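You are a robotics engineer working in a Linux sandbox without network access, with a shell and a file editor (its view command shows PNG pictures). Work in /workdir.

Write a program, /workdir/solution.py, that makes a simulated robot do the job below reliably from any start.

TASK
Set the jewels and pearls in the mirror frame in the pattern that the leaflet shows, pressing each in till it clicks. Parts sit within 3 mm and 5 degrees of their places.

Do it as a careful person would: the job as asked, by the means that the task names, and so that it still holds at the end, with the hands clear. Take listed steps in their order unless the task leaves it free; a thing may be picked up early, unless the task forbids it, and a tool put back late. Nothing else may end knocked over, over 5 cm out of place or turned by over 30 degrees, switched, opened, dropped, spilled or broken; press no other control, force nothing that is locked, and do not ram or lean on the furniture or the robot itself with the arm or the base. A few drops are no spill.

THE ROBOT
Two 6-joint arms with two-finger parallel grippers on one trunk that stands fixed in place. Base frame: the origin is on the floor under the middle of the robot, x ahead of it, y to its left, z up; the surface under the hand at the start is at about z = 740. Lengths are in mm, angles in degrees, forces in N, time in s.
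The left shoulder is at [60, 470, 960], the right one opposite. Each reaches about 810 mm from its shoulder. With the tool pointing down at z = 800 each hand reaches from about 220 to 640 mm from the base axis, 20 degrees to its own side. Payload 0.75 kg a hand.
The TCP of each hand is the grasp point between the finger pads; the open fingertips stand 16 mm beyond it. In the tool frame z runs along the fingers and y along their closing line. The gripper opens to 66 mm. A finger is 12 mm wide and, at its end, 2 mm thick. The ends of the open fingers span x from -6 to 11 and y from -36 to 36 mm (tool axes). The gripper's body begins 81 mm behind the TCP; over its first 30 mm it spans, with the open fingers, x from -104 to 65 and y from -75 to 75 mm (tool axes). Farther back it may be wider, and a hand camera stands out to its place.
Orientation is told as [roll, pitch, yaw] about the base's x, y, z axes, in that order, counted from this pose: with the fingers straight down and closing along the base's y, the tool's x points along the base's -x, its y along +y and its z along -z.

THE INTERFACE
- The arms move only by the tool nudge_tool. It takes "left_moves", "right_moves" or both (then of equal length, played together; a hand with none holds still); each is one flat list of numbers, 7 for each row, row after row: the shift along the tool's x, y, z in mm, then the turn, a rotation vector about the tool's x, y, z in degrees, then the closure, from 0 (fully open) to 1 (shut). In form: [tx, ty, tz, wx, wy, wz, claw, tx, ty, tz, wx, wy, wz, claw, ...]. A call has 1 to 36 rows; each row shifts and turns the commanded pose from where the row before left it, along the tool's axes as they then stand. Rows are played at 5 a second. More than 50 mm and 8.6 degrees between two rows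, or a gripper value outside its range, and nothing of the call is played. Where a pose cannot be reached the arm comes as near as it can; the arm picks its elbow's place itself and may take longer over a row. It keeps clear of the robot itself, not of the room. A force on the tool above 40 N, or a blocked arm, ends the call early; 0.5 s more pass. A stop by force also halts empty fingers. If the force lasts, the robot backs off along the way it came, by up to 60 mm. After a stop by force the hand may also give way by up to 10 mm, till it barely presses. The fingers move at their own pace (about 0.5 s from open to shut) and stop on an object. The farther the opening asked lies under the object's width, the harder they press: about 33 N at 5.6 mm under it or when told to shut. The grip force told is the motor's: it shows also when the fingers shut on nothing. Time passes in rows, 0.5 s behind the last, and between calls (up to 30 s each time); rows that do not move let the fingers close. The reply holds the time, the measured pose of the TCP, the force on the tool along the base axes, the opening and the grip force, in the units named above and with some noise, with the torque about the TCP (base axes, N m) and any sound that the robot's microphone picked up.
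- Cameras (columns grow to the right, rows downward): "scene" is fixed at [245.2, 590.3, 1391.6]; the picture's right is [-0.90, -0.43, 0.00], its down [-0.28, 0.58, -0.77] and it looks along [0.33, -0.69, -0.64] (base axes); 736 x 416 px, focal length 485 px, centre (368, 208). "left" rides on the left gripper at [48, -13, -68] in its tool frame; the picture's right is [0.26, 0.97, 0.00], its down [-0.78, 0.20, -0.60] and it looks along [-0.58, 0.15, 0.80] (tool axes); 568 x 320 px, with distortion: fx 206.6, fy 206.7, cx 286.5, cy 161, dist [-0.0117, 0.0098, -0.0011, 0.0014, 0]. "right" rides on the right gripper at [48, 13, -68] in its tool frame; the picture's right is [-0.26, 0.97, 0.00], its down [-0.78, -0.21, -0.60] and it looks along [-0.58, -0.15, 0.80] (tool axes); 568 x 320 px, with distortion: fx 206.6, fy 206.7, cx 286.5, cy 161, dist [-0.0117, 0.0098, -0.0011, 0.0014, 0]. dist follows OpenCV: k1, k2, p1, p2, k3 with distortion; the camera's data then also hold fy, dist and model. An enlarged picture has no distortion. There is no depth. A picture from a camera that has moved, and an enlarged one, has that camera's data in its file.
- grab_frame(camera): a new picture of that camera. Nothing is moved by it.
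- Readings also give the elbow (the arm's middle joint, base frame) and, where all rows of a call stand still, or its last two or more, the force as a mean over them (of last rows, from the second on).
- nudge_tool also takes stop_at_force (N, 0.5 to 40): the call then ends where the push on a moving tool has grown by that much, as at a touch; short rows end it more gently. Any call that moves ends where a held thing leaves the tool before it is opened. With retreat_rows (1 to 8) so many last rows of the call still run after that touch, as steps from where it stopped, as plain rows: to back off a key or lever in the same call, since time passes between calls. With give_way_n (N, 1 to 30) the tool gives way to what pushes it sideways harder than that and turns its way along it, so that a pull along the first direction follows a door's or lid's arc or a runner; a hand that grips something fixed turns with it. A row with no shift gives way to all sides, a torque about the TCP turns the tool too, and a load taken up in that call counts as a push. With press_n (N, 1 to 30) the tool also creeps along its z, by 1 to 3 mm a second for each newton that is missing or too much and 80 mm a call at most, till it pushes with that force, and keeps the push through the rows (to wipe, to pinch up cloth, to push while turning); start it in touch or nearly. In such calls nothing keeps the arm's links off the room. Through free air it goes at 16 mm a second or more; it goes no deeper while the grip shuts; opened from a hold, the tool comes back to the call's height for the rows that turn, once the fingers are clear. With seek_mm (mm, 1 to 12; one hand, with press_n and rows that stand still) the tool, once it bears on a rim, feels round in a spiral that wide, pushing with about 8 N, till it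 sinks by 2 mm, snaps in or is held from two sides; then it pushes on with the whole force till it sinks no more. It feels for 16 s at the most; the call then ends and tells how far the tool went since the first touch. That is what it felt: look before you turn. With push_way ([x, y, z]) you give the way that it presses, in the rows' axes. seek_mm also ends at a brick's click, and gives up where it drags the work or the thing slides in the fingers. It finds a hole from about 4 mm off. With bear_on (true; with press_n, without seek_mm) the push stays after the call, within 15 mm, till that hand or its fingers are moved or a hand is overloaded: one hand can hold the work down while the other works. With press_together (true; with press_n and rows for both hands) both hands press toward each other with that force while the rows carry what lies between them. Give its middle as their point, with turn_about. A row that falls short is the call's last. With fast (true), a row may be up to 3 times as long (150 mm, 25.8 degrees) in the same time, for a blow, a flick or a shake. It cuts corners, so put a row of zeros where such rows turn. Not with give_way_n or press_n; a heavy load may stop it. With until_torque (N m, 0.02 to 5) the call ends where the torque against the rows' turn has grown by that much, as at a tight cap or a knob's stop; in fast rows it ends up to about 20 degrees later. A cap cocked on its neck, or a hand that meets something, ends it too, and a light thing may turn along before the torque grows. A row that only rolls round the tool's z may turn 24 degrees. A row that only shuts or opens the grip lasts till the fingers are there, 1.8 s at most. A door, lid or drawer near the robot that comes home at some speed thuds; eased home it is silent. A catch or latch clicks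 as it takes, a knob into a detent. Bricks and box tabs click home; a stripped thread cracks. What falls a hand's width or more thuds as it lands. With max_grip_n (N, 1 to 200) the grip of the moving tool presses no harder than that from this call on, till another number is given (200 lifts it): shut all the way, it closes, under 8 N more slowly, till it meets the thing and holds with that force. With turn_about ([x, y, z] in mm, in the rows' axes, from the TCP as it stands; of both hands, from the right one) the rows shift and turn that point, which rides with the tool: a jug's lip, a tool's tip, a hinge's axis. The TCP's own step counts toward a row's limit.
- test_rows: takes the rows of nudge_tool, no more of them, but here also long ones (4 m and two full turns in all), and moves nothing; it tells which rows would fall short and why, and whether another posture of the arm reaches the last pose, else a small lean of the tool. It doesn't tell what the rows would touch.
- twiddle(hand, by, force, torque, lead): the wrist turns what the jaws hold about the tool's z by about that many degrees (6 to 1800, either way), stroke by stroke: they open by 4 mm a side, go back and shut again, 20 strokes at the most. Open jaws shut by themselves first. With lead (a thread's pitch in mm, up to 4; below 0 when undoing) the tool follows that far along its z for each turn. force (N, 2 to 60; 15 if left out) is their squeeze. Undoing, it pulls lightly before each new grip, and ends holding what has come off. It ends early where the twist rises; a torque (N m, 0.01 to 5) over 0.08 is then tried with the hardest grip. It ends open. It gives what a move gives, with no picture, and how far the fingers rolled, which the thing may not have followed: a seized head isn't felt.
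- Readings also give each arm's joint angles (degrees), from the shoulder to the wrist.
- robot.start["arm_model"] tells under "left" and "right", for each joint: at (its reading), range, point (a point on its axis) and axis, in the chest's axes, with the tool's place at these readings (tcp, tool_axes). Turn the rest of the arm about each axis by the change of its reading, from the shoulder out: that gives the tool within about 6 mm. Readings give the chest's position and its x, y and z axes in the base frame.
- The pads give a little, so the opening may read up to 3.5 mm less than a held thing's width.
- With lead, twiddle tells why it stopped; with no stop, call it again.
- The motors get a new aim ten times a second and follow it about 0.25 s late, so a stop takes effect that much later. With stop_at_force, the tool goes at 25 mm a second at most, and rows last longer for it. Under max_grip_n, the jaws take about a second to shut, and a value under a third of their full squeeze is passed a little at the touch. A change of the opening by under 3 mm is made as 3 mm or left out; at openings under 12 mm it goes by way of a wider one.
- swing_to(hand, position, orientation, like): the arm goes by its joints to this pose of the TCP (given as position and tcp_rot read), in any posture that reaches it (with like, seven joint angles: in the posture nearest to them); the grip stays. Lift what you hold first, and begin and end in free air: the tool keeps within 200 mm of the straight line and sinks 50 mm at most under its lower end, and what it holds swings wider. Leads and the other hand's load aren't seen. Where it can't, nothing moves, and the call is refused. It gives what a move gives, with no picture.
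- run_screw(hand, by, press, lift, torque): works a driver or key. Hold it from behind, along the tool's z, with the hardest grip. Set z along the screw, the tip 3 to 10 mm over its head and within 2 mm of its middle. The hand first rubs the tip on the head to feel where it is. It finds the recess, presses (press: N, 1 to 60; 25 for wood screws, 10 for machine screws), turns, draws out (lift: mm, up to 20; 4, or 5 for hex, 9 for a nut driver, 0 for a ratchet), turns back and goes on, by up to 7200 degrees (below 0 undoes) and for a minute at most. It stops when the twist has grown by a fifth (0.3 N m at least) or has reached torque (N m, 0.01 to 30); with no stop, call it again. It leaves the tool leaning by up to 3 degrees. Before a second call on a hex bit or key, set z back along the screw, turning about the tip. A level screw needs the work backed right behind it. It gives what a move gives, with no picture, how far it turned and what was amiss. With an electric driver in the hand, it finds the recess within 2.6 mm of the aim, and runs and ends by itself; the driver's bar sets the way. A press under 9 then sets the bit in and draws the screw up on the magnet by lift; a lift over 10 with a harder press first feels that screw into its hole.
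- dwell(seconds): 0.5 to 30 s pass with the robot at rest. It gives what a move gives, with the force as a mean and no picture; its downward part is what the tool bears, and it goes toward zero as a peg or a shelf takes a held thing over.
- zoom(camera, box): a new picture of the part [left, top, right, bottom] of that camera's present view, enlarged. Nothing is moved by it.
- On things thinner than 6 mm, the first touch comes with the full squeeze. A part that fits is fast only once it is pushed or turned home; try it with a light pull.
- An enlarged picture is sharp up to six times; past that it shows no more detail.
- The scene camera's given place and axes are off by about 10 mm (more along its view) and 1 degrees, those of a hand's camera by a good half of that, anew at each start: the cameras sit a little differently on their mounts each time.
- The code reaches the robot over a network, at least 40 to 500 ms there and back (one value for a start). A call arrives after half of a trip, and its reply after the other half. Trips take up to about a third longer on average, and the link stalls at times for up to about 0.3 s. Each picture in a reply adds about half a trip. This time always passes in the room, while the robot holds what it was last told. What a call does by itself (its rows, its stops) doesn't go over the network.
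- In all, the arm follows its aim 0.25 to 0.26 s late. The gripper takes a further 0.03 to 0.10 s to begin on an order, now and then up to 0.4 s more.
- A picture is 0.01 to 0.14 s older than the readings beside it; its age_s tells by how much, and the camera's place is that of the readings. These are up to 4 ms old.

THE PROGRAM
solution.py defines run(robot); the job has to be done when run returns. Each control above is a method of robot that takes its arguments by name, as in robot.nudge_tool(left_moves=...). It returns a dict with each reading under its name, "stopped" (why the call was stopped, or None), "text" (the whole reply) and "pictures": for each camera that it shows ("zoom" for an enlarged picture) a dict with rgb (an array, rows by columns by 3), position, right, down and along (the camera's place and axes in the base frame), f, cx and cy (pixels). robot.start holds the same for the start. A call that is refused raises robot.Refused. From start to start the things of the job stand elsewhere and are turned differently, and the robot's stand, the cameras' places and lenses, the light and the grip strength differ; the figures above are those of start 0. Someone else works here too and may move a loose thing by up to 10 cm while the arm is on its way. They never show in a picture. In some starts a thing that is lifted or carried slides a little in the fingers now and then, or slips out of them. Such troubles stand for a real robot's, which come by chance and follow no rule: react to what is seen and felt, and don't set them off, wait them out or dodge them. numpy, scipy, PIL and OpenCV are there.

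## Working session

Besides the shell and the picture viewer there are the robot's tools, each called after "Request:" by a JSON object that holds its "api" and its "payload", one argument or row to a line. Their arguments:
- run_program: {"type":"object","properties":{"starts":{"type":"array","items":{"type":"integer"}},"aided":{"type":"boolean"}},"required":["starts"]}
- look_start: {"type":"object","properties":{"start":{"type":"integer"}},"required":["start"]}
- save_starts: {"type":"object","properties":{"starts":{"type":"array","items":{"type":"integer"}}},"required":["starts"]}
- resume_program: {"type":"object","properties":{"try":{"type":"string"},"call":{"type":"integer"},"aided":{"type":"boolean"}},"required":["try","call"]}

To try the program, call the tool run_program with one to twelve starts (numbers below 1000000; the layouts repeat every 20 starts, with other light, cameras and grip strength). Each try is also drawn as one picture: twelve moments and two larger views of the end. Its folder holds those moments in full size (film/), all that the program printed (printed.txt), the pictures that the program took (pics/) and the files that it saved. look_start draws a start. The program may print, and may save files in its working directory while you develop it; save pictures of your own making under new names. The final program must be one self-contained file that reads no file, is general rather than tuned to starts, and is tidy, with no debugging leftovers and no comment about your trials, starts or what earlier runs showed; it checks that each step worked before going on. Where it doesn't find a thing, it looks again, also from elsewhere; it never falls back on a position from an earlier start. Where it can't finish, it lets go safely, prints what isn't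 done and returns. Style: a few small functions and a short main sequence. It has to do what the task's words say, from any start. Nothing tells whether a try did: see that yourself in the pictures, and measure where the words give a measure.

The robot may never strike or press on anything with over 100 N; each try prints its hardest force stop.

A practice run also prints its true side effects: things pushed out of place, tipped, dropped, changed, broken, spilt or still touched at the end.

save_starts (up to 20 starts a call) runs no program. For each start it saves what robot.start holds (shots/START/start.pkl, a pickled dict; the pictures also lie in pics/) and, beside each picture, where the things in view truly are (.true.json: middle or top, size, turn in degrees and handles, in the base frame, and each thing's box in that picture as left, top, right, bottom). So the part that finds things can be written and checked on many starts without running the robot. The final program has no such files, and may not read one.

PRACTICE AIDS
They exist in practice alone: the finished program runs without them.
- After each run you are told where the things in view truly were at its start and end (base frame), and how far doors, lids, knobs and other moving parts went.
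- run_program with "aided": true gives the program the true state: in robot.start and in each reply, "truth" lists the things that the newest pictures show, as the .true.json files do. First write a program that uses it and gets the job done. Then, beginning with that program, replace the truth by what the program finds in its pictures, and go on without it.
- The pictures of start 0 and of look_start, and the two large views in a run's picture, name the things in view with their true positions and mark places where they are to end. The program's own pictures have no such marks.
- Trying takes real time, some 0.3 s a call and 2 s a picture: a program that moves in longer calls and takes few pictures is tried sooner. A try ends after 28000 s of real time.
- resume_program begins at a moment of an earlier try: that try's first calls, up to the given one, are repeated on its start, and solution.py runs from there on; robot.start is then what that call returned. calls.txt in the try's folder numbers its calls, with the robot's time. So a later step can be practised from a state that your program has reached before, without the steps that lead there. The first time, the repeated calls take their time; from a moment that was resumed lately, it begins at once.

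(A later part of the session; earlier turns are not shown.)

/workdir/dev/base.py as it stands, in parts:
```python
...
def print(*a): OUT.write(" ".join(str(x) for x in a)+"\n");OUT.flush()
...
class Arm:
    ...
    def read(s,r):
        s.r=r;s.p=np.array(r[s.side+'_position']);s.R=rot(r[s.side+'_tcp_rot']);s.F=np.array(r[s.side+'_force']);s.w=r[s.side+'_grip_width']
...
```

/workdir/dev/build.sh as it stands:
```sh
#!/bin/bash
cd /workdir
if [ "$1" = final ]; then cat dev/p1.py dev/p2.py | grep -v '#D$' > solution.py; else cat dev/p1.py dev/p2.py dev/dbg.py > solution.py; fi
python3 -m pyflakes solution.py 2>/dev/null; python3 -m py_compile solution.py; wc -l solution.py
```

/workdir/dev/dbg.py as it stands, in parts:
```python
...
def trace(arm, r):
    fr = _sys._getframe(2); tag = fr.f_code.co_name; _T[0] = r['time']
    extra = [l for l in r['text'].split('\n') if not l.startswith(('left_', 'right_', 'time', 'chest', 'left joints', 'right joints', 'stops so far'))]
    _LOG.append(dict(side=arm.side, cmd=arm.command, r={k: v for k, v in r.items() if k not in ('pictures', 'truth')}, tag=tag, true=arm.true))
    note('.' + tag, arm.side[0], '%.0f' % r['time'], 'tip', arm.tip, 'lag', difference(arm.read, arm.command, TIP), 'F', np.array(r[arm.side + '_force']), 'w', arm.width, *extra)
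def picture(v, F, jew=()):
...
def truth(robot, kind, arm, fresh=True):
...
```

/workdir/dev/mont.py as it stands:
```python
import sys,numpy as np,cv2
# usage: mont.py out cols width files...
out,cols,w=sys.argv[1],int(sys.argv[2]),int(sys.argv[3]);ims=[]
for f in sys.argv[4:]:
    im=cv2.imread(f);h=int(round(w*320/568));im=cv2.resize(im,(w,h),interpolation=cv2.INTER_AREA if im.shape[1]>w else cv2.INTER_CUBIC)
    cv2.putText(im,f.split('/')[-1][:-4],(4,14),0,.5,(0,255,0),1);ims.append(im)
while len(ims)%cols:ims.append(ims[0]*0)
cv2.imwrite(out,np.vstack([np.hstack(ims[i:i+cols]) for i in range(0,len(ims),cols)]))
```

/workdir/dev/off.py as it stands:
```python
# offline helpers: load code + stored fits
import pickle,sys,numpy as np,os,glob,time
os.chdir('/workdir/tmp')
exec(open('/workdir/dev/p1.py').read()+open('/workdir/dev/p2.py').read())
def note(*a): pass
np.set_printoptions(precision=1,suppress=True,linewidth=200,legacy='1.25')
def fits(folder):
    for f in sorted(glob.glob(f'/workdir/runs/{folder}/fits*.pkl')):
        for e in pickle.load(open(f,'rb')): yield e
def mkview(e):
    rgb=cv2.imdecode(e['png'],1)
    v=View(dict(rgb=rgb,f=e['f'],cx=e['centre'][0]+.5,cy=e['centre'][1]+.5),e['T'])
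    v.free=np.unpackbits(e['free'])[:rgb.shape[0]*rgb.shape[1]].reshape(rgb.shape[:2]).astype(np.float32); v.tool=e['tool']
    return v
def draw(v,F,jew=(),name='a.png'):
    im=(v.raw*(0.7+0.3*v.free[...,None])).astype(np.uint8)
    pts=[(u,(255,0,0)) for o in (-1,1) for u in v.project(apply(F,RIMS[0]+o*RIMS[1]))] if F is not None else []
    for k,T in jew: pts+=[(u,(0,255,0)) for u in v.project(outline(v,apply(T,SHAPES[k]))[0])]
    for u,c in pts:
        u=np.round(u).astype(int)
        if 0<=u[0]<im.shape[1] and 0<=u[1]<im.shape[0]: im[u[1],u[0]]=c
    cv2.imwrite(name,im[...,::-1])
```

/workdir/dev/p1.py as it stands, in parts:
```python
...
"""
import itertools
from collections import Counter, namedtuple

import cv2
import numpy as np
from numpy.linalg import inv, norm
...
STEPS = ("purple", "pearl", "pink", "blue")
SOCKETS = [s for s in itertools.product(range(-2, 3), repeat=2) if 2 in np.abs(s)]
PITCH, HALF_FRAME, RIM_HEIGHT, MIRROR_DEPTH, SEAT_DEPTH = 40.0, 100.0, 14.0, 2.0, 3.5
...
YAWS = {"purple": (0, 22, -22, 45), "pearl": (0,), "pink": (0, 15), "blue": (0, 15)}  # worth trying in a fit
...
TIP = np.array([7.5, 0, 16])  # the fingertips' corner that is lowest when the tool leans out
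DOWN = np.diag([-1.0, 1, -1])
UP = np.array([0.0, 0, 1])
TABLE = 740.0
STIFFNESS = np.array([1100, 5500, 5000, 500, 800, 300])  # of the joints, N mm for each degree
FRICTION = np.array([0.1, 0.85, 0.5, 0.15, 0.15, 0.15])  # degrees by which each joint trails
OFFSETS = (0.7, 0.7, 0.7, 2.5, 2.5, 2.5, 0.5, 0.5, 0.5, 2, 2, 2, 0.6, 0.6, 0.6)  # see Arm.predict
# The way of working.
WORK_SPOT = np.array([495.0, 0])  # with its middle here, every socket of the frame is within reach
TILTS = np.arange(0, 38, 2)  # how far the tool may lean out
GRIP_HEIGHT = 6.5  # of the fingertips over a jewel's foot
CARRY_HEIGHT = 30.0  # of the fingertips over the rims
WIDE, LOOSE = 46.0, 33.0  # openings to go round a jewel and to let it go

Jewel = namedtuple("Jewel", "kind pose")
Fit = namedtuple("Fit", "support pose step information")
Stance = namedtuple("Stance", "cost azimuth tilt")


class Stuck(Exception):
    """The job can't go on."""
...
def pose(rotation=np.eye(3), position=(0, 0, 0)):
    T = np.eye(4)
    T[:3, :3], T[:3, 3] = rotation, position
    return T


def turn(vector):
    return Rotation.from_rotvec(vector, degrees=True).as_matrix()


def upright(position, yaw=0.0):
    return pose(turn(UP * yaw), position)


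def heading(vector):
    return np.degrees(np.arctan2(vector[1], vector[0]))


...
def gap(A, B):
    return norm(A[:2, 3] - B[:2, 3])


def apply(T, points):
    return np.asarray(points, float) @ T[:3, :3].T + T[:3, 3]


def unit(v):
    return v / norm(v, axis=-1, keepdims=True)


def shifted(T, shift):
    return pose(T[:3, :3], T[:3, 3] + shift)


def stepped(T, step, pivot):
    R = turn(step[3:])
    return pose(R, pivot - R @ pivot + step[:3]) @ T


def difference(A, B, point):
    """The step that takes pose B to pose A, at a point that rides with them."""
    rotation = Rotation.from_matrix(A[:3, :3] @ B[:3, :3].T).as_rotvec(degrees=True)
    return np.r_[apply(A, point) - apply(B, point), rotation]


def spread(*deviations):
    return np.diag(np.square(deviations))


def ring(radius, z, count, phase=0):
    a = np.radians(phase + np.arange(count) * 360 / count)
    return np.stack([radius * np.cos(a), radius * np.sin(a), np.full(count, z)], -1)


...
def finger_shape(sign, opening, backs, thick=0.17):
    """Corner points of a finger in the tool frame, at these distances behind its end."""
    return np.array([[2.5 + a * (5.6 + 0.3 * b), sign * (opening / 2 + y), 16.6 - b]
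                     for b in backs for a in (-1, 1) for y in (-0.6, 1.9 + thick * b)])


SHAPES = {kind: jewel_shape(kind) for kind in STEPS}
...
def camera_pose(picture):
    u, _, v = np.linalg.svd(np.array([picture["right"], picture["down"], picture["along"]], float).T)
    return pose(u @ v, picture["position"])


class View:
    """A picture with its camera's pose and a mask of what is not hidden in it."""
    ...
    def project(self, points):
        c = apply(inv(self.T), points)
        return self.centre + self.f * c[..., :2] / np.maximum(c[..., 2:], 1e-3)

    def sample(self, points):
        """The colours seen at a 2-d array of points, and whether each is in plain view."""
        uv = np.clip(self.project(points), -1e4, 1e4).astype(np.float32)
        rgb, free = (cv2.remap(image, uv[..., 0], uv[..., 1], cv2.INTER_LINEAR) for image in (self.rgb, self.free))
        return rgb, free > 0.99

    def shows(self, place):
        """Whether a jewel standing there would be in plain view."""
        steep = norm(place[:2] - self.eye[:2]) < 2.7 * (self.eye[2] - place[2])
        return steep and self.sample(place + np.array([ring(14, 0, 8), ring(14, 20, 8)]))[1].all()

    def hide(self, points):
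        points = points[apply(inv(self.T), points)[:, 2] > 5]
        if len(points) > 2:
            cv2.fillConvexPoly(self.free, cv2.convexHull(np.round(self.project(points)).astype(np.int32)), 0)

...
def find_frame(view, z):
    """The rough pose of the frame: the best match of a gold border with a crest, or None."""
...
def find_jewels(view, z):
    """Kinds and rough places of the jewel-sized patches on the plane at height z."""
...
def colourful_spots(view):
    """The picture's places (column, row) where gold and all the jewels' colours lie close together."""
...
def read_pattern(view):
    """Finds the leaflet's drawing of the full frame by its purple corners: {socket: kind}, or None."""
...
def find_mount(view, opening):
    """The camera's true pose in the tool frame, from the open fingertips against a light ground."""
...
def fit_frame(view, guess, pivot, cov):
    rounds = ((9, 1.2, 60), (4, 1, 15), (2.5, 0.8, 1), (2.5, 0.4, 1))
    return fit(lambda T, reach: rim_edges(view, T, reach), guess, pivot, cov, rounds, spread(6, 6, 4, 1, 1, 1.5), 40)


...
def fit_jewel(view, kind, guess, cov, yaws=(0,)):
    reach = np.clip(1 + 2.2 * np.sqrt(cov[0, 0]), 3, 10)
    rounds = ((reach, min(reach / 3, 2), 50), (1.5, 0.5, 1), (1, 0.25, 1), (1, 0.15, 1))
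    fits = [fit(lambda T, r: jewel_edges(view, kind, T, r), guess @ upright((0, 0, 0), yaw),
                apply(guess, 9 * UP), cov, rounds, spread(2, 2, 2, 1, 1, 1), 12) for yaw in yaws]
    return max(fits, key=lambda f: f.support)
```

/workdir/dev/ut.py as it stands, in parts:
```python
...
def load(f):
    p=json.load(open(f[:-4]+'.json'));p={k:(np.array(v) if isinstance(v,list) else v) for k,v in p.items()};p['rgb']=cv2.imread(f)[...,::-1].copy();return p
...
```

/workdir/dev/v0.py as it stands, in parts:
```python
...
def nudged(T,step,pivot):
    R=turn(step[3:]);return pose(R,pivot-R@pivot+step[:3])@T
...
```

```bash
cd /workdir; grep -n -A5 "right blue \[ 557.4 -244.8\]" runs/011_start7/out.txt | cut -c1-220; grep -n -A5 "left purple \[478.9 223.3\]" runs/011_start5/out.txt | cut -c1-220;  for s in 1 2 4 5 6 7 9 10; do echo -n "$s: "; for k in purp pear pink blue; do grep "^   jewel.*$k(" runs/011_start$s/out.txt | python3 -c "
import sys,re,numpy as np
v=[float(re.search(r'\] ([-0-9.]+) in hand',l).group(1)) for l in sys.stdin]
print('$k',np.percentile(v,[0,10,50]).round(2),end='  ')"; done; echo; done
```

```text
1032:===== right blue [ 557.4 -244.8] (-2, -1)
1033-.travel r 1097 tip [ 546.3 -249.4  799.6] lag [-1.2  0.2 -3.5  0.2  0.1  0.3] F [-10.7  -4.5   0.7] w 45.50
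1034-   spot 3 [] d228
1035-   jewel [ 554.9 -243.9  748.7] [-2.5  0.9  0.3  0.   0.  -0.1] 0.06 in hand [-2.6  1.2 66.9] d229 blue(550,-235,758 y-90 t0)
1036-.grip r 1100 tip [ 547.1 -249.1  799.8] lag [-0.4  0.5 -3.3  0.2  0.1  0.3] F [-10.7  -5.5   0.8] w 45.50
1037-LOST purp(411,76,769 y-180 t0) pear(571,-44,770 y-73 t0) pink(451,76,769 y-112 t0) pear(411,-4,770 y-141 t0) purp(411,-84,769 y180 t0) blue(411,36,769 y-66 t0) blue(531,76,769 y-92 t0) pear(491,76,770 y-112 t0) pear
179:===== left purple [478.9 223.3] (-2, 2)
180-.travel l 216 tip [476.4 219.4 813.3] lag [ 2.1  1.5 -8.4  0.6  0.3  0.1] F [10.2 -5.5 -4.4] w 45.80
181-   spot 14 [('pe', 551, 220), ('pe', 619, 283), ('pi', 483, 278), ('bl', 483, 160)] d037
182-   jewel [468.6 225.1 748.7] [-10.3   1.8  -0.9   0.   -0.    2.2] 0.06 in hand [16.3  7.  80.3] d038 purp(431,231,758 y-90 t0)
183-.grip l 220 tip [474.8 218.9 813.6] lag [ 0.6  1.1 -8.2  0.4  0.6  0.1] F [ 8.5 -4.4 -4.1] w 45.80
184-LOST purp(431,231,758 y-90 t0) pear(615,-235,759 y-90 t0) pink(485,275,758 y-90 t0) pear(615,275,759 y-90 t0) purp(414,-82,769 y179 t0) blue(550,-175,758 y-90 t0) blue(485,155,758 y-90 t0) pear(550,275,759 y-90 t0) p
1: purp [0.44 0.47 0.6 ]  pear [0.37 0.42 0.48]  pink [0.35 0.45 0.53]  blue [0.21 0.25 0.46]  
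2: purp [0.45 0.47 0.58]  pear [0.3  0.34 0.47]  pink [0.5  0.53 0.64]  blue [0.33 0.37 0.6 ]  
4: purp [0.41 0.47 0.55]  pear [0.11 0.39 0.47]  pink [0.32 0.38 0.56]  blue [0.3  0.33 0.51]  
5: purp [0.06 0.51 0.62]  pear [0.34 0.39 0.47]  pink [0.35 0.51 0.64]  blue [0.21 0.32 0.51]  
6: purp [0.49 0.54 0.57]  pear [0.34 0.41 0.49]  pink [0.44 0.44 0.58]  blue [0.25 0.29 0.54]  
7: purp [0.43 0.52 0.6 ]  pear [0.3  0.45 0.5 ]  pink [0.44 0.54 0.64]  blue [0.06 0.35 0.55]  
9: purp [0.42 0.44 0.56]  pear [0.35 0.39 0.47]  pink [0.44 0.46 0.58]  blue [0.26 0.28 0.48]  
10: purp [0.45 0.5  0.56]  pear [0.36 0.42 0.49]  pink [0.02 0.53 0.59]  blue [0.33 0.38 0.55]  
```

```bash
cd /workdir; f=""; for s in 1 5 6; do for d in $(grep "^   jewel.*blue(" runs/011_start$s/out.txt | python3 -c "
import sys,re
v=sorted((float(re.search(r'\] ([-0-9.]+) in hand',l).group(1)),re.search(r'd\d\d\d',l).group(0)) for l in sys.stdin)
print(v[0][1],v[2][1])"); do f="$f runs/011_start$s/$d.jpg"; done; done; echo $f; python3 dev/mont.py tmp/a.png 3 568 runs/011_start7/d228.jpg runs/011_start7/d229.jpg runs/011_start7/d230.jpg $f
```

```text
runs/011_start1/d184.jpg runs/011_start1/d186.jpg runs/011_start5/d164.jpg runs/011_start5/d188.jpg runs/011_start6/d176.jpg runs/011_start6/d178.jpg
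```

View /workdir/tmp/a.png

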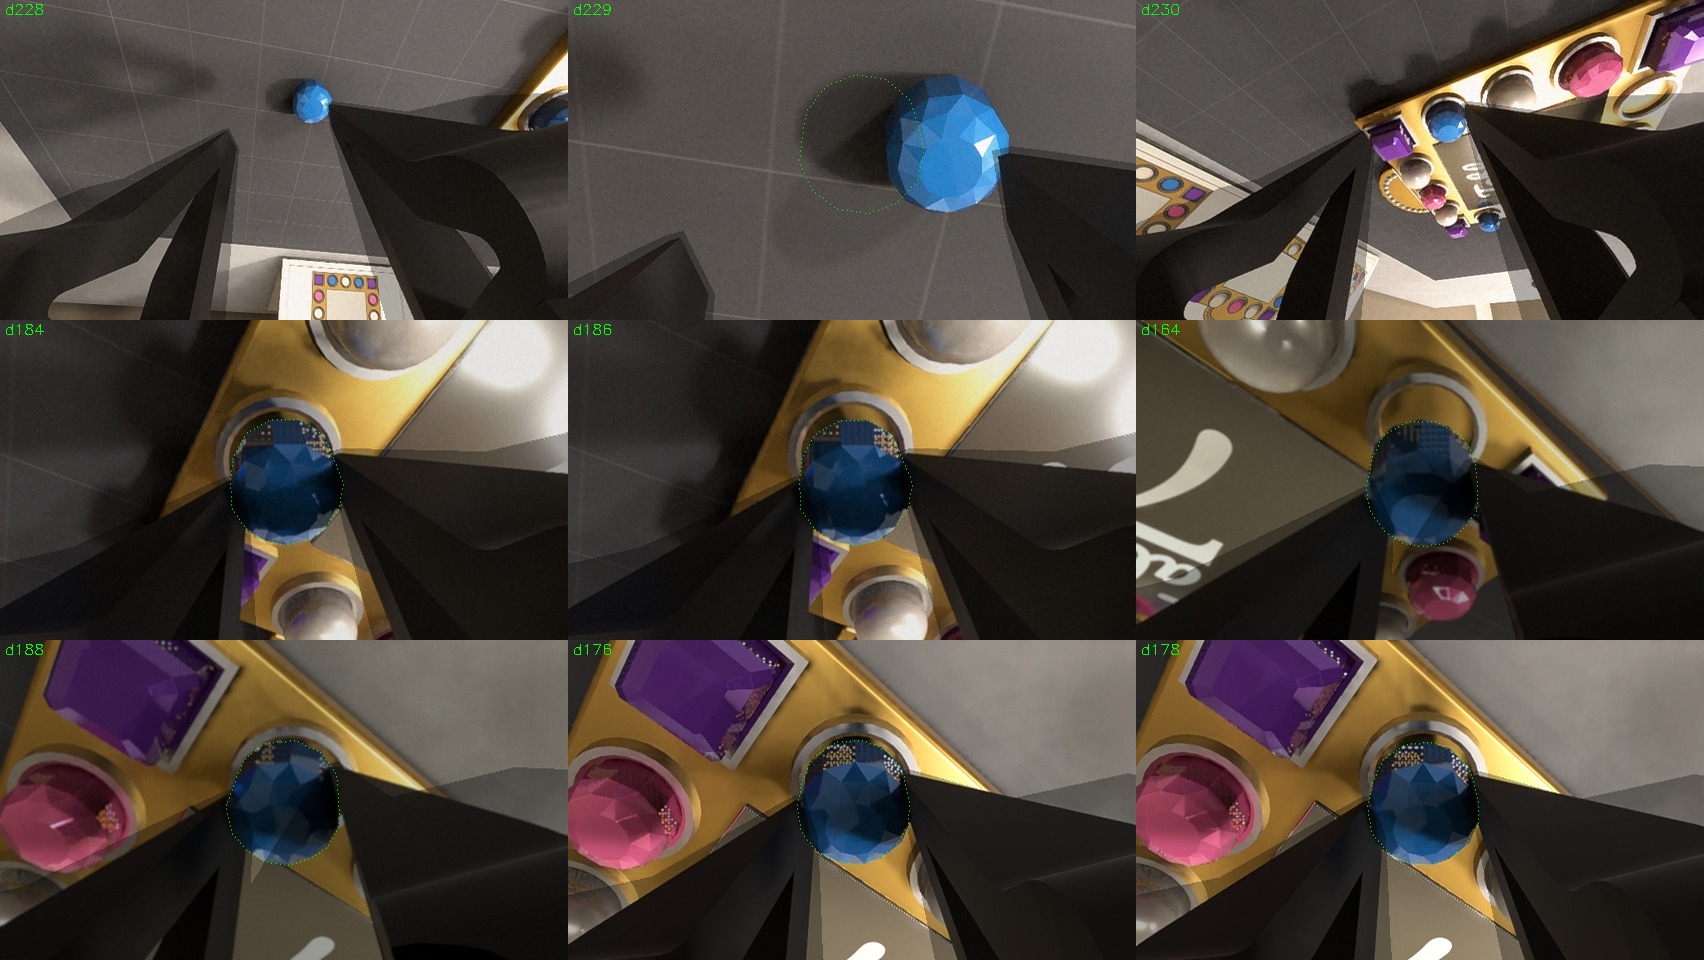

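```bash
cd /workdir; awk '/===== left pearl \[614.8 289.4\]/{f=1} f{print} /pressed/{if(f)exit}' runs/011_start7/out.txt | cut -c1-150 | sed -n 14,80p; python3 - <<'EOF'
import pickle
L=pickle.load(open('/workdir/runs/011_start5/log.pkl','rb'))
for e in L:
    if 'heard' in e['r']['text']:
        print({k:v for k,v in e['r'].items() if k!='text' and not k.startswith(('left','right'))}); print(e['r']['text'][-300:]); break
import collections,re
c=collections.Counter()
import glob
for f in glob.glob('/workdir/runs/011_*/log.pkl'):
    for e in pickle.load(open(f,'rb')):
        for l in e['r']['text'].split('\n'):
            if 'heard' in l: c[l]+=1
print(c)
EOF
```

```text
.lower l 462 tip [610.7 284.3 752.2] lag [ 3.4 -1.7  5.4 -0.8 -0.4 -0.1] F [-4.8  1.1  2.7] w 46.00
   jewel [612.5 283.4 747.2] [-0.2  0.4  0.2 -0.  -0.1 -0.1] 0.51 in hand [ 5.8 -0.3 21.1] d085 pear(615,275,759 y-90 t0)
   miss [-2.7  0.6  1.4 -0.   0.4  0.1]
.settle l 465 tip [607.5 285.2 755.9] lag [ 2.9 -1.5  4.  -0.5 -0.4  0.1] F [-0.1  1.4  1.7] w 46.00
.lower l 466 tip [607.5 284.7 755.6] lag [ 2.9 -2.   5.7 -0.5 -0.5  0.1] F [-1.7  1.2  2.3] w 46.00
.lower l 466 tip [608.  284.3 754.7] lag [ 3.4 -2.3  6.5 -0.6 -0.7  0.1] F [ 0.9 -0.5  3.7] w 46.00
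.lower l 467 tip [606.3 285.  750.1] lag [ 1.7 -1.6  2.8 -0.4 -0.2  0.1] F [-14.2   6.    1.5] w 46.00
   jewel [612.3 283.3 748. ] [-0.1 -0.1  0.7 -0.1 -0.1 -0.2] 0.50 in hand [ 1.4  0.3 18.4] d086 pear(615,275,759 y-90 t0)
   miss [ 1.5 -0.1  4.3 -0.4 -0.3 -0.3]
.settle l 470 tip [608.6 284.3 759.7] lag [ 2.5 -2.2  4.8 -0.8 -0.2  0. ] F [ 4.  -2.1  2.8] w 46.00
.lower l 471 tip [609.6 283.8 758. ] lag [ 3.6 -2.7  7.9 -1.  -0.5  0.1] F [ 2.6 -1.4  3.4] w 46.00
.lower l 472 tip [607.4 284.6 749.5] lag [ 1.4 -1.9  2.5 -0.7  0.2  0.1] F [-17.1   5.5   1.4] w 46.00
   jewel [612.1 283.4 747.4] [-0.3  0.1 -0.6 -0.  -0.1 -0.2] 0.52 in hand [ 2.8  0.3 18.3] d087 pear(615,275,759 y-90 t0)
   miss [ 0.2  0.3  4.3  0.2 -0.5 -0. ]
.settle l 474 tip [606.4 286.5 756.5] lag [ 0.1 -0.2  1.7 -0.4  0.2  0.1] F [-14.9   6.2   2.5] w 46.00
.settle l 476 tip [608.1 284.1 757.3] lag [ 0.6 -1.   1.8 -0.5 -0.   0.1] F [-14.8   5.1   2.1] w 46.00
.lower l 477 tip [608.8 283.7 755.9] lag [ 1.3 -1.4  3.5 -0.5 -0.1  0.1] F [-9.9  3.1  3. ] w 46.00
.lower l 478 tip [608.6 283.5 754.1] lag [ 1.1 -1.6  3.6 -0.5 -0.   0.1] F [-11.1   4.    3.2] w 46.00
   jewel [612.4 283.  747.3] [ 0.3 -0.4 -0.   0.1 -0.1 -0.3] 0.51 in hand [ 4.1  0.8 22.9] d088 pear(615,275,759 y-90 t0)
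   miss [-0.6  1.  -0.3  0.2  0.1 -0. ]
.grip l 480 tip [609.6 283.5 753.8] lag [ 2.1 -1.6  3.3 -0.6 -0.3  0.2] F [-3.2  1.1  2.3] w 22.10
   jewel [612.9 282.3 746.8] [ 0.5 -0.7 -0.5 -0.  -0.1 -0.7] 0.41 in hand [ 4.3 -0.  23.2] d089 pear(615,274,759 y-90 t0)
.rise l 482 tip [602.8 286.1 779.6] lag [ -4.9   0.8 -19.2   0.    1.5   0.2] F [ 1.2 -1.  -5.6] w 22.10
.rise l 483 tip [603.7 286.  801.2] lag [ -4.3   0.7 -19.8   0.1   1.6   0.1] F [ 1.8 -0.3 -5.5] w 22.10
.travel l 487 tip [422.5   3.  817.3] lag [ 0.7  0.8 -0.   0.1 -0.3 -0. ] F [-11.1  15.    0.7] w 22.10
.settle l 489 tip [414.7   3.3 785.7] lag [ 4.1  1.5  4.6 -0.2 -0.3  0. ] F [-5.4  9.1  2.4] w 22.10
   jewel [416.3   0.7 779.5] [-0.4  0.3  0.9 -0.   0.2 -0.2] 0.60 in hand [ 4.8 -0.3 22.3] d090 pear(416,-4,790 y-125 t1)
   frame [-0.5 -1.  -0.1 -0.6 -0.  -0. ] 0.55 d091
   foot [ 3.3  1.9 17.8] [ 0.2 -0.2] 51.63 grip height [-2.8  1.1  6.2]
.settle l 492 tip [410.1   2.8 770.7] lag [ 2.9  2.6  2.2  0.3 -0.1  0. ] F [-10.2  13.6   2.3] w 22.10
.settle l 494 tip [412.9  -0.5 776.3] lag [ 4.5  0.6  5.6 -0.4 -0.8 -0.2] F [-0.3  1.4  2.2] w 22.10
.settle l 496 tip [412.3  -0.6 775.4] lag [ 5.  -1.1  6.9 -0.6 -0.7  0.1] F [ 1.5 -2.   3.1] w 22.10
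   jewel [413.9  -3.3 769.3] [-0.  -0.   0.1  0.  -0.   0.1] 0.55 in hand [ 4.8 -0.3 22.2] d092 pear(414,-9,780 y-125 t1)
   frame [-0.6  0.1  0.1 -0.3  0.2  0.2] 0.57 d093
   foot [ 1.3 -3.1  7.3] [-0.4  0.5] 51.81 grip height [-2.8  1.1  6.1]
.settle l 499 tip [408.4   4.9 769.4] lag [ 2.3  1.4  2.9  0.2 -0.4 -0.2] F [-9.  11.4  1.6] w 22.10
.settle l 501 tip [411.2   3.8 771. ] lag [ 2.5  2.7  1.1  0.3 -0.  -0.1] F [-9.8 13.7  1.6] w 22.10
.settle l 502 tip [412.5   0.6 774.2] lag [ 3.9  0.5  2.9 -0.1 -0.4  0.1] F [-3.2  3.8  1.3] w 22.10
   jewel [414.1  -2.1 768.3] [ 0.1 -0.1  0.1  0.1 -0.   0. ] 0.54 in hand [ 4.7 -0.3 22.1] d094 pear(414,-8,779 y-125 t1)
   frame [-0.3  0.5 -0.1 -0.2  0.2  0.1] 0.56 d095
   foot [ 1.4 -2.4  6.5] [-0.3  0.4] 51.83 grip height [-2.9  1.1  5.9]
.settle l 505 tip [412.2   2.1 777.2] lag [ 5.  -0.3  7.3 -0.8 -0.8 -0.1] F [ 0.1 -1.3  3.5] w 22.10
.settle l 507 tip [409.    5.4 769.2] lag [ 2.8  2.1  3.5  0.  -0.4 -0.2] F [-8.3 12.3  3.3] w 22.10
.settle l 509 tip [412.8   2.7 771.9] lag [ 5.2  1.2  3.7 -0.2 -0.4  0.1] F [-2.7  4.4  2.1] w 22.10
   jewel [414.5  -0.1 765.9] [ 0.  -0.1 -0.  -0.1  0.1  0. ] 0.53 in hand [ 4.6 -0.3 22.1] d096 pear(415,-5,776 y-125 t0)
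   frame [-0.3  0.2 -0.  -0.1  0.1  0. ] 0.53 d097
   foot [ 1.8 -0.2  4. ] [0.3 0.1] 52.00 grip height [-3.   1.2  6. ]
.settle l 512 tip [407.7   3.6 770.6] lag [ 1.8  1.9  1.4 -0.  -0.2 -0.3] F [-8.  13.3  2.5] w 22.10
.settle l 514 tip [413.    2.7 773.6] lag [ 3.7  1.8  2.1  0.2 -0.2  0. ] F [-9.2 13.2  2.6] w 22.10
.settle l 516 tip [411.7   0.4 775. ] lag [ 3.7 -0.7  4.1 -0.1 -0.6 -0.1] F [-2.4  4.7  1.5] w 22.10
   jewel [413.5  -2.5 769.1] [ 0.1 -0.1  0.   0.  -0.   0. ] 0.56 in hand [ 4.5 -0.3 22.1] d098 pear(413,-8,780 y-126 t1)
   frame [-0.1  0.4 -0.3 -0.   0.1 -0. ] 0.54 d099
   foot [ 0.6 -2.9  7.4] [-0.3  0.3] 51.69 grip height [-3.1  1.1  5.9]
.settle l 519 tip [410.4   6.2 772.8] lag [ 3.2  2.4  4.1 -0.2 -0.3 -0.1] F [-5.6  8.1  2.3] w 22.10
.settle l 521 tip [412.1   2.4 771.4] lag [ 4.   1.6  2.7  0.2 -0.4 -0.2] F [-8.8 12.3  1.3] w 22.00
.settle l 522 tip [411.9   2.3 773.3] lag [ 4.6  1.1  3.8 -0.1 -0.6  0. ] F [-5.   6.9  3. ] w 22.00
   jewel [413.8  -0.6 767.5] [ 0.1 -0.1  0.  -0.   0.   0. ] 0.53 in hand [ 4.3 -0.3 22. ] d100 pear(414,-6,778 y-126 t2)
   frame [-0.7  0.6 -0.1  0.   0.1 -0.1] 0.54 d101
   foot [ 1.6 -1.3  5.6] [-0.3  0.4] 51.97 grip height [-3.3  1.2  5.9]
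.settle l 525 tip [408.9   4.5 770.8] lag [ 3.   2.1  1.7  0.1 -0.1 -0.4] F [-4.1  6.6  1.7] w 22.00
.settle l 527 tip [411.3   4.5 773.3] lag [ 3.9  3.2  2.2 -0.2 -0.3 -0. ] F [-8.2 11.7  1.7] w 22.00
.settle l 529 tip [412.9   1.3 775.2] lag [ 6.   0.7  4.5 -0.2 -0.6 -0.3] F [ 2.7 -3.   2.3] w 22.00
   jewel [414.9  -1.7 769.4] [ 0.  -0.   0.1 -0.1  0.1 -0. ] 0.55 in hand [ 4.3 -0.3 22. ] d102 pear(414,-7,780 y-126 t1)
   frame [ 0.   0.5  0.  -0.1  0.  -0.1] 0.55 d103
   foot [ 1.9 -2.3  7.3] [-0.2  0.1] 51.75 grip height [-3.3  1.2  5.8]
.touch l 531 tip [412.1   1.8 772.8] lag [ 5.2  1.3  4.6 -0.1 -0.5 -0.3] F [-5.3 10.2  1.8] w 22.00
.touch l 532 tip [413.    0.5 772.3] lag [ 6.1 -0.   6.7 -0.4 -0.7 -0.3] F [ 0.7 -0.9  2.5] w 22.00
{'stopped': None, 'time': 157.4, 'chest position': [-0.2, -0.0, 960.0], 'chest axes': [[1.0, 0.0, 0.0001], [0.0, 1.0, 0.0001], [-0.0001, -0.0001, 1.0]], 'heard': 'snap'}
r_force: 0.1
right_joint angles: [31.7, -2.8, 0.0, 138.2, 3.8, 45.3, -7.4]
right_elbow: [98.1, -446.0, 1262.9]
left joints allow a turn about the tool's z of: [130.0, -220.0]
chest position: [-0.2, -0.0, 960.0]
chest axes: [[1.0, 0.0, 0.0001], [0.0, 1.0, 0.0001], [-0.0001, -0.0001, 1.0]]
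heard: snap
Counter({'heard: snap': 130, 'heard: pop': 11})
```

```bash
cd /workdir; python3 - <<'EOF'
import pickle,numpy as np
np.set_printoptions(precision=1,suppress=True,linewidth=200)
def show(run,t0,t1):
    L=pickle.load(open(f'/workdir/runs/{run}/log.pkl','rb'))
    for e in L:
        r=e['r']; s=e['side']
        if t0<=r['time']<=t1:
            x=[l for l in r['text'].split('\n') if 'reach' in l or 'stopped' in l]
            print(e['tag'],s[0],r['time'],r[s+'_position'],r[s+'_tcp_rot'],r[s+'_joint angles'],[y[:230] for y in x])
show('011_start4',872,890); print(); show('011_start5',948,960); print(); show('011_start10',107,115); print(); show('011_start1',660,670)
EOF
```

```text
rise l 872.9 [458.9, 14.7, 816.8] [-0.2, -14.0, 2.0] [52.5, 56.4, 0.0, 46.3, -12.0, 69.4, 57.8] []
travel l 874.6 [546.7, 37.3, 907.6] [-4.0, -17.7, -38.1] [40.7, 64.7, 0.0, 13.1, 3.2, 84.3, 2.0] []
travel l 876.6 [577.7, 9.6, 881.4] [-3.9, -28.4, -39.4] [40.7, 72.0, 0.0, 6.4, 3.5, 73.2, 0.1] []
travel l 878.8 [538.6, 44.1, 890.6] [-3.7, -14.3, -39.8] [40.6, 71.5, 0.0, 2.1, 3.4, 92.1, 0.9] []
travel l 883.5 [509.6, 78.8, 884.7] [-3.4, -1.4, -39.8] [39.9, 71.5, 0.0, 2.0, 3.6, 105.1, 0.9] ['stopped in row 12 (left hand): the arm was blocked; the commanded pose is now the measured one']
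travel l 884.2 [509.7, 78.8, 884.7] [-3.4, -1.4, -39.8] [39.9, 71.5, 0.0, 1.9, 3.6, 105.1, 0.9] ['left hand out of reach, approached as far as the arm can: row 1 (row 1: joint 2, 3 at its end (1 is at the shoulder); short by 35.0 mm and 0.0 degrees)']
travel l 885.0 [509.7, 78.7, 884.8] [-3.4, -1.4, -39.8] [39.9, 71.5, 0.0, 1.9, 3.6, 105.1, 0.9] ['left hand out of reach, approached as far as the arm can: row 1 (row 1: joint 2, 3 at its end (1 is at the shoulder); short by 34.0 mm and 0.0 degrees)']
travel l 885.8 [509.7, 78.7, 884.8] [-3.4, -1.4, -39.8] [39.9, 71.6, 0.0, 1.9, 3.6, 105.1, 0.9] ['left hand out of reach, approached as far as the arm can: row 1 (row 1: joint 2, 3 at its end (1 is at the shoulder); short by 34.0 mm and 0.0 degrees)']
travel l 886.5 [509.8, 78.7, 884.8] [-3.4, -1.5, -39.8] [39.9, 71.6, 0.0, 1.9, 3.6, 105.1, 0.9] ['left hand out of reach, approached as far as the arm can: row 1 (row 1: joint 2, 3 at its end (1 is at the shoulder); short by 34.0 mm and 0.0 degrees)']
travel l 887.3 [509.8, 78.7, 884.8] [-3.4, -1.5, -39.8] [39.9, 71.6, 0.0, 1.8, 3.6, 105.1, 0.9] ['left hand out of reach, approached as far as the arm can: row 1 (row 1: joint 2, 3 at its end (1 is at the shoulder); short by 35.0 mm and 0.0 degrees)']

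shove r 948.7 [468.1, -19.3, 785.8] [1.6, -13.8, -10.1] [51.5, 60.0, 0.0, 45.2, -12.3, 67.2, 65.4] []
shove r 949.9 [467.7, -17.4, 776.8] [1.4, -13.1, -8.9] [51.4, 61.4, 0.0, 44.1, -11.5, 67.1, 63.9] []
push_frame_back r 951.1 [466.9, -18.0, 776.5] [1.9, -13.8, -8.4] [51.6, 60.3, 0.0, 46.4, -12.0, 65.1, 64.0] []
rise r 952.7 [457.5, -24.1, 793.1] [-0.3, -11.8, -8.6] [51.7, 58.5, 0.0, 46.4, -11.0, 69.7, 63.6] []
rise r 953.8 [458.0, -23.6, 818.3] [-0.3, -11.8, -8.6] [51.7, 56.8, 0.0, 44.8, -10.8, 73.0, 63.0] []
travel r 956.1 [537.7, -50.7, 906.8] [3.5, -13.3, 34.3] [40.6, 63.0, 0.0, 15.9, 2.0, 87.6, 6.1] ['right hand out of reach, approached as far as the arm can: row 7 (row 7: the arm is stretched; short by 5.0 mm and 2.0 degrees)']
travel r 957.1 [537.5, -55.4, 873.0] [3.6, -12.6, 38.0] [40.0, 59.4, 0.0, 29.5, 3.3, 78.5, 1.2] []
travel r 959.7 [566.2, -28.6, 873.7] [5.2, -24.8, 36.7] [39.9, 58.8, 0.0, 33.1, 4.3, 63.2, 0.9] []

rise l 107.0 [541.8, 150.8, 806.3] [-2.8, -26.2, 1.7] [38.4, 42.4, 0.0, 79.0, -23.3, 38.7, 55.1] []
rise l 108.1 [542.1, 149.5, 826.5] [-2.7, -26.2, 1.6] [38.5, 40.5, 0.0, 78.1, -22.0, 41.3, 53.6] []
travel l 112.0 [442.9, -85.7, 870.0] [-3.9, -30.1, -84.7] [49.6, 65.5, 0.0, 22.1, 21.4, 70.6, -39.5] ['left hand out of reach, approached as far as the arm can: row 14 (row 14: joint 2 at its end (1 is at the shoulder); short by 16.0 mm and 5.0 degrees)', 'stopped in row 14 (left hand): the force on the tool passed its limit at 40 N (the readings are from after the stop); the commanded pose is now the measured one']
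travel l 113.2 [426.3, -95.2, 826.6] [1.6, -30.5, -91.5] [51.9, 62.2, 0.0, 37.1, 21.0, 57.1, -47.0] []

rise r 660.0 [539.4, -285.3, 807.6] [0.3, -29.5, -21.4] [29.5, 33.9, 0.0, 96.5, -39.4, 36.5, 80.3] []
rise r 661.1 [538.7, -286.0, 823.1] [0.4, -29.5, -21.5] [29.5, 31.9, 0.0, 96.5, -37.8, 38.0, 78.4] []
travel r 665.3 [588.8, 6.1, 876.7] [3.3, -35.1, 43.9] [40.5, 65.4, 0.0, 22.9, 6.2, 57.0, -6.2] ['stopped in row 12 (right hand): the force on the tool passed its limit at 40 N (the readings are from after the stop); the commanded pose is now the measured one']
travel r 666.7 [570.8, -3.1, 806.1] [-2.2, -32.3, 44.9] [42.7, 62.6, 0.0, 41.0, -1.4, 44.1, -0.9] []
settle r 668.7 [573.7, 0.6, 823.7] [-2.3, -34.5, 45.1] [42.8, 60.8, 0.0, 41.9, -1.5, 42.8, -0.8] []
```

```bash
cd /workdir; cp dev/p1.py tmp/p1_011.py; cp dev/p2.py tmp/p2_011.py; cat > dev/p2.py <<'EOF'


# ---------------------------------------------------------------- an arm

def tool_pose(tip, azimuth, tilt):
    """The tool with its fingertips at a point, leaning out by tilt toward the azimuth."""
    R = turn(UP * azimuth) @ turn([0, -tilt, 0]) @ DOWN
    return pose(R, np.asarray(tip, float) - R @ TIP)


def pinch_pose(base, stance, height=GRIP_HEIGHT):
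    """The tool with the ends of its fingers centred on the axis of a pose, this high along it."""
    back = (5 - 3.5 * min(1, stance.tilt / 20)) * np.cos(np.radians(stance.tilt))
    local = stance.azimuth - heading(base[:, 0])
    return base @ tool_pose(turn(UP * local) @ [-back, 0, height], local, stance.tilt)


def zoom(robot, camera, middle, half):
    """An enlarged picture round a place (column, row), half high to each side."""
    size = np.array(robot.start["pictures"][camera]["rgb"].shape[1::-1])
    half = size / 2 * np.clip(2 * half / size[1], 1 / 6, 1)
    middle = np.clip(middle, half, size - half)
    box = np.round([*(middle - half), *(middle + half)]).astype(int).tolist()
    return robot.zoom(camera=camera, box=box)["pictures"]["zoom"]


class Belief:
    """The sockets that have clicked, and a Kalman filter for the frame's pose and the arms' offsets."""

    def __init__(self):
        self.x, self.P = np.zeros(34), spread(20, 20, 6, 3, *OFFSETS, *OFFSETS)
        self.x[2] = TABLE + RIM_HEIGHT + 7
        self.clicked = set()

    @property
    def frame(self):
        return upright(self.x[:3], self.x[3])

    def socket(self, socket, frame=None):
        return (self.frame if frame is None else frame) @ upright((*np.multiply(socket, PITCH), 0))

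    def place_frame(self, T):
        self.x[[0, 1, 3]] = T[0, 3], T[1, 3], heading(T[:, 0])

    def doubt_frame(self, mm, degrees):
        self.P[:4, :4] += spread(mm, mm, 0, degrees)

    def learn(self, H, surprise, noise):
        gain = self.P @ H.T @ inv(H @ self.P @ H.T + noise)
        self.x, self.P = self.x + gain @ surprise, self.P - gain @ H @ self.P
        self.P[4:, 4:] += 0.001 * spread(*OFFSETS, *OFFSETS)

    def hear(self, sounds, tool):
        """A snap is a jewel going home next to the tool; a pop is one coming out again."""
        for sound in re.findall("snap|pop", sounds):
            sockets = self.clicked if sound == "pop" else set(SOCKETS) - self.clicked
            self.clicked ^= set(sorted(sockets, key=lambda s: gap(self.socket(s), tool))[:1])


class Arm:
    """One arm with its hand camera. Goals are true poses; the soft joints' lag is made up for."""

    def __init__(self, robot, side, belief):
        self.robot, self.side, self.belief = robot, side, belief
        self.sign, self.slot = (1, slice(4, 19)) if side == "left" else (-1, slice(19, 34))
        model, self.joints = robot.start["arm_model"][side], [0, 1, 3, 4, 5, 6]
        self.home = np.array(model["at"])[self.joints]
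        self.pivots = np.array(model["point"])[self.joints] + robot.start["chest position"]
        self.axes = unit(np.array(model["axis"])[self.joints])
        self.shoulder, elbow, wrist = self.pivots[[1, 2, 4]]
        self.upper, self.fore = norm(elbow - self.shoulder), norm(wrist - elbow)
        self.hand = norm(np.add(model["tcp"], robot.start["chest position"]) - wrist)
        self.lowest = np.degrees(np.arcsin(unit(elbow - self.shoulder)[2])) + self.home[1] - model["range"][1][1]
        self.update(robot.start)
        self.command, self.opening, self.camera = self.read, OPEN, robot.start["pictures"][side]
        self.mount = inv(self.read) @ camera_pose(self.camera)

    def update(self, reply):
        rotation = Rotation.from_euler("xyz", reply[f"{self.side}_tcp_rot"], degrees=True).as_matrix()
        self.read = pose(rotation @ DOWN, reply[f"{self.side}_position"])
        self.angles = np.array(reply[f"{self.side}_joint angles"])[self.joints]
        self.width, self.load = reply[f"{self.side}_grip_width"], reply[f"{self.side}_force"][2]
        self.belief.hear(str(reply.get("heard")), self.read)

    def chain(self, angles):
        """How the tool has moved from its home, and the steps that a degree of each joint gives."""
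        T, pivots, axes = np.eye(4), [], []
        for pivot, axis, angle in zip(self.pivots, self.axes, angles - self.home):
            pivots.append(apply(T, pivot))
            axes.append(T[:3, :3] @ axis)
            T = T @ stepped(np.eye(4), np.r_[0, 0, 0, axis * angle], pivot)
        return T, np.hstack([np.radians(np.cross(axes, apply(self.read, TIP) - pivots)), axes]).T

    def predict(self):
        """The tool's true pose, its change with each offset, and the play that no offset explains.

        The offsets: one for each joint, a sag of the three pitching joints, a shift and a turn.
        """
        x, (T, J) = self.belief.x[self.slot], self.chain(self.angles)
        bend = np.eye(6, 9)
        bend[[1, 2, 4], [6, 7, 8]] = J[2, [1, 2, 4]] / [10, 6, 2]
        true = self.chain(self.angles + bend @ x[:9])[0] @ inv(T) @ self.read
        true = stepped(true, np.r_[x[9:12], true[:3, :3] @ x[12:]], apply(true, TIP))
        H = np.hstack([J @ bend, np.eye(6)])
        H[3:, 12:] = true[:3, :3]
        return true, H, J @ spread(0.1, 0.1, 0.1, 0.3, 0.3, 0.3) @ J.T + spread(0.4, 0.4, 0.4, 0.2, 0.2, 0.2)

    @property
    def true(self):
        return self.predict()[0]

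    @property
    def tip(self):
        return apply(self.true, TIP)

    @property
    def holding(self):
        return self.opening == 0 and self.width > 12

    @property
    def nod(self):
        """The step by which the shoulder alone lifts the fingertips a millimetre."""
        step = self.chain(self.angles)[1][:, 1]
        return step / step[2]

    def miss(self, T):
        """The step by which the tool would pass T if the shoulder alone lowered it, and its height over T."""
        step = difference(T, self.true, TIP)
        return step - step[2] * self.nod, -step[2]

    def slack(self, T):
        """How much farther the wrist could reach than it has to for T."""
        return self.upper + self.fore - norm(apply(T, -self.hand * UP) - self.shoulder)

    def strain(self, T):
        """0 for an easy pose; it grows near the end of the reach and where the wrist gets straight."""
        if self.slack(T) < 20:
            return np.inf
        wrist = apply(T, -self.hand * UP) - self.shoulder
        reach = norm(wrist)
        rise = np.arcsin(wrist[2] / reach) + np.arccos(
            (self.upper ** 2 + reach ** 2 - self.fore ** 2) / (2 * self.upper * reach))
        forearm = unit(wrist - self.upper * (np.cos(rise) * unit(wrist * [1, 1, 0]) + np.sin(rise) * UP))
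        spare, bend = np.degrees(rise) - self.lowest, np.degrees(np.arccos(forearm @ T[:3, 2]))
        if spare < 5 or bend < 16 or T[2, 2] > forearm[2] * (forearm @ T[:3, 2]) - 0.03:
            return np.inf
        return 2 * max(0, 8 - spare) + 0.5 * max(0, 30 - bend)

    def play(self, path, rest=0):
        """Moves the command through (pose, mm a row) pairs; True if nothing stopped the arm."""
        rows, claw = [], 1 - self.opening / OPEN
        for goal, pace in path:
            step = difference(goal, self.command, (0, 0, 0))
            count = int(np.ceil(max(1, norm(step[:3]) / pace, norm(step[3:]) / 7)))
            for _ in range(count):
                R = self.command[:3, :3]
                rows.append([*(step[:3] / count) @ R, *(step[3:] / count) @ R, claw])
                self.command = stepped(self.command, step / count, self.command[:3, 3])
        rows += [[0, 0, 0, 0, 0, 0, claw]] * rest
        for first in range(0, len(rows), 36):
            reply = self.robot.nudge_tool(**{f"{self.side}_moves": np.ravel(rows[first:first + 36]).tolist()})
            self.update(reply)
            trace(self, reply)  #D
            if reply["stopped"] or "out of reach" in reply["text"]:
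                self.command = self.read
                return False
        return True

    def grip(self, opening):
        self.opening = opening
        self.play([], rest=3)

    def rise(self, z):
        for _ in range(4):
            if self.tip[2] < z:
                self.play([(nudged(self.command, (z + 10 - self.tip[2]) * self.nod), 14)])

    def lower(self, z):
        for _ in range(4):
            if self.tip[2] > z + 1.5:
                self.play([(nudged(self.command, min(-1.5, 0.8 * (z - self.tip[2])) * self.nod), 3)])

    def travel(self, T, height, pace=35):
        """Goes up to the height, across to over T, and stays there."""
        above = shifted(T, max(0, height + 4 - apply(T, TIP)[2]) * UP)
        above = shifted(above, np.clip(self.slack(above) - 25, 0, SAG) * UP)
        for attempt in range(4):
            held = self.holding
            self.rise(height)
            if attempt == 2:
                self.swing_home()
            if self.play([(nudged(self.read, difference(above, self.true, TIP)), pace)]) or held != self.holding:
                return
        raise Stuck(f"the {self.side} arm can't get to {apply(T, TIP).round()}")

    def swing_home(self):
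        """Takes the arm by its joints out of a posture in which straight moves fail."""
        start = [self.robot.start[f"{self.side}_{name}"] for name in ("position", "tcp_rot", "joint angles")]
        self.update(self.robot.swing_to(hand=self.side, position=start[0], orientation=start[1], like=start[2]))
        self.command = self.read

    def settle(self, T, height, tolerance, tries=5):
        """Comes to rest this high over T, from the same side each time so that the joints' friction repeats."""
        out = unit((T[:3, 3] - self.shoulder) * [1, 1, 0])
        for gain in (1, 0.8, 0.5, 0.4, 0.4)[:tries]:
            goal = nudged(self.command, gain * (difference(T, self.true, TIP) + height * self.nod))
            start = nudged(goal, np.r_[22 * UP - 5 * out + 4 * np.cross(UP, out), goal[:3, :3] @ [1, 0, 1]])
            if not self.play([(start, 25), (shifted(goal, 8 * UP), 8), (goal, 4)], rest=1):
                return
            aside, over = self.miss(T)
            if norm(aside[:2]) < tolerance and norm(aside[3:]) < 1.5 and -2.5 < over - height < 5:
                return

    def touch(self, z):
        """Goes down till the tool bears on something near height z."""
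        command, top, nod = self.command, self.tip[2], self.nod
        for down in np.arange(2.5, top - z + 10, 2.5):
            if not self.play([(nudged(command, -down * nod), 3)]):
                return Contact(self.command, self.tip[2])
            if down - (top - self.tip[2]) > (3 if self.tip[2] < z + 2.5 else 7):
                break
        return Contact(nudged(command, (self.tip[2] - top) * nod), self.tip[2])

    def loaded(self, T, force, way=-UP):
        """The command for a tool that came down on T to go on along way and to exert this force.

        Each joint is asked for its share of the force, and for its friction where it turns back.
        """
        home, J = self.chain(self.angles)
        before, after = (np.sign(np.linalg.solve(J, np.r_[v, 0, 0, 0])) for v in (-UP, way))
        extra = np.degrees(force @ J[:3]) / STIFFNESS + FRICTION * (after - before)
        return self.chain(self.angles + extra)[0] @ inv(home) @ T

    def push(self, contact, force):
        """Bears straight down on what was touched, following it as it sinks; True unless stopped."""
        sunk = shifted(contact.command, min(0, self.tip[2] - contact.z) * UP)
        return self.play([(self.loaded(sunk, -force * UP), 6)], rest=2)

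    def shove(self, contact, shift, down):
        """Drags what the fingertips are hooked in, with just the force it takes; gives how far they took it."""
        start, moved, force = self.tip, np.zeros(3), 3
        for _ in range(30):
            rest = shift - moved
            if rest @ unit(shift) < 2.5 or force > 25:
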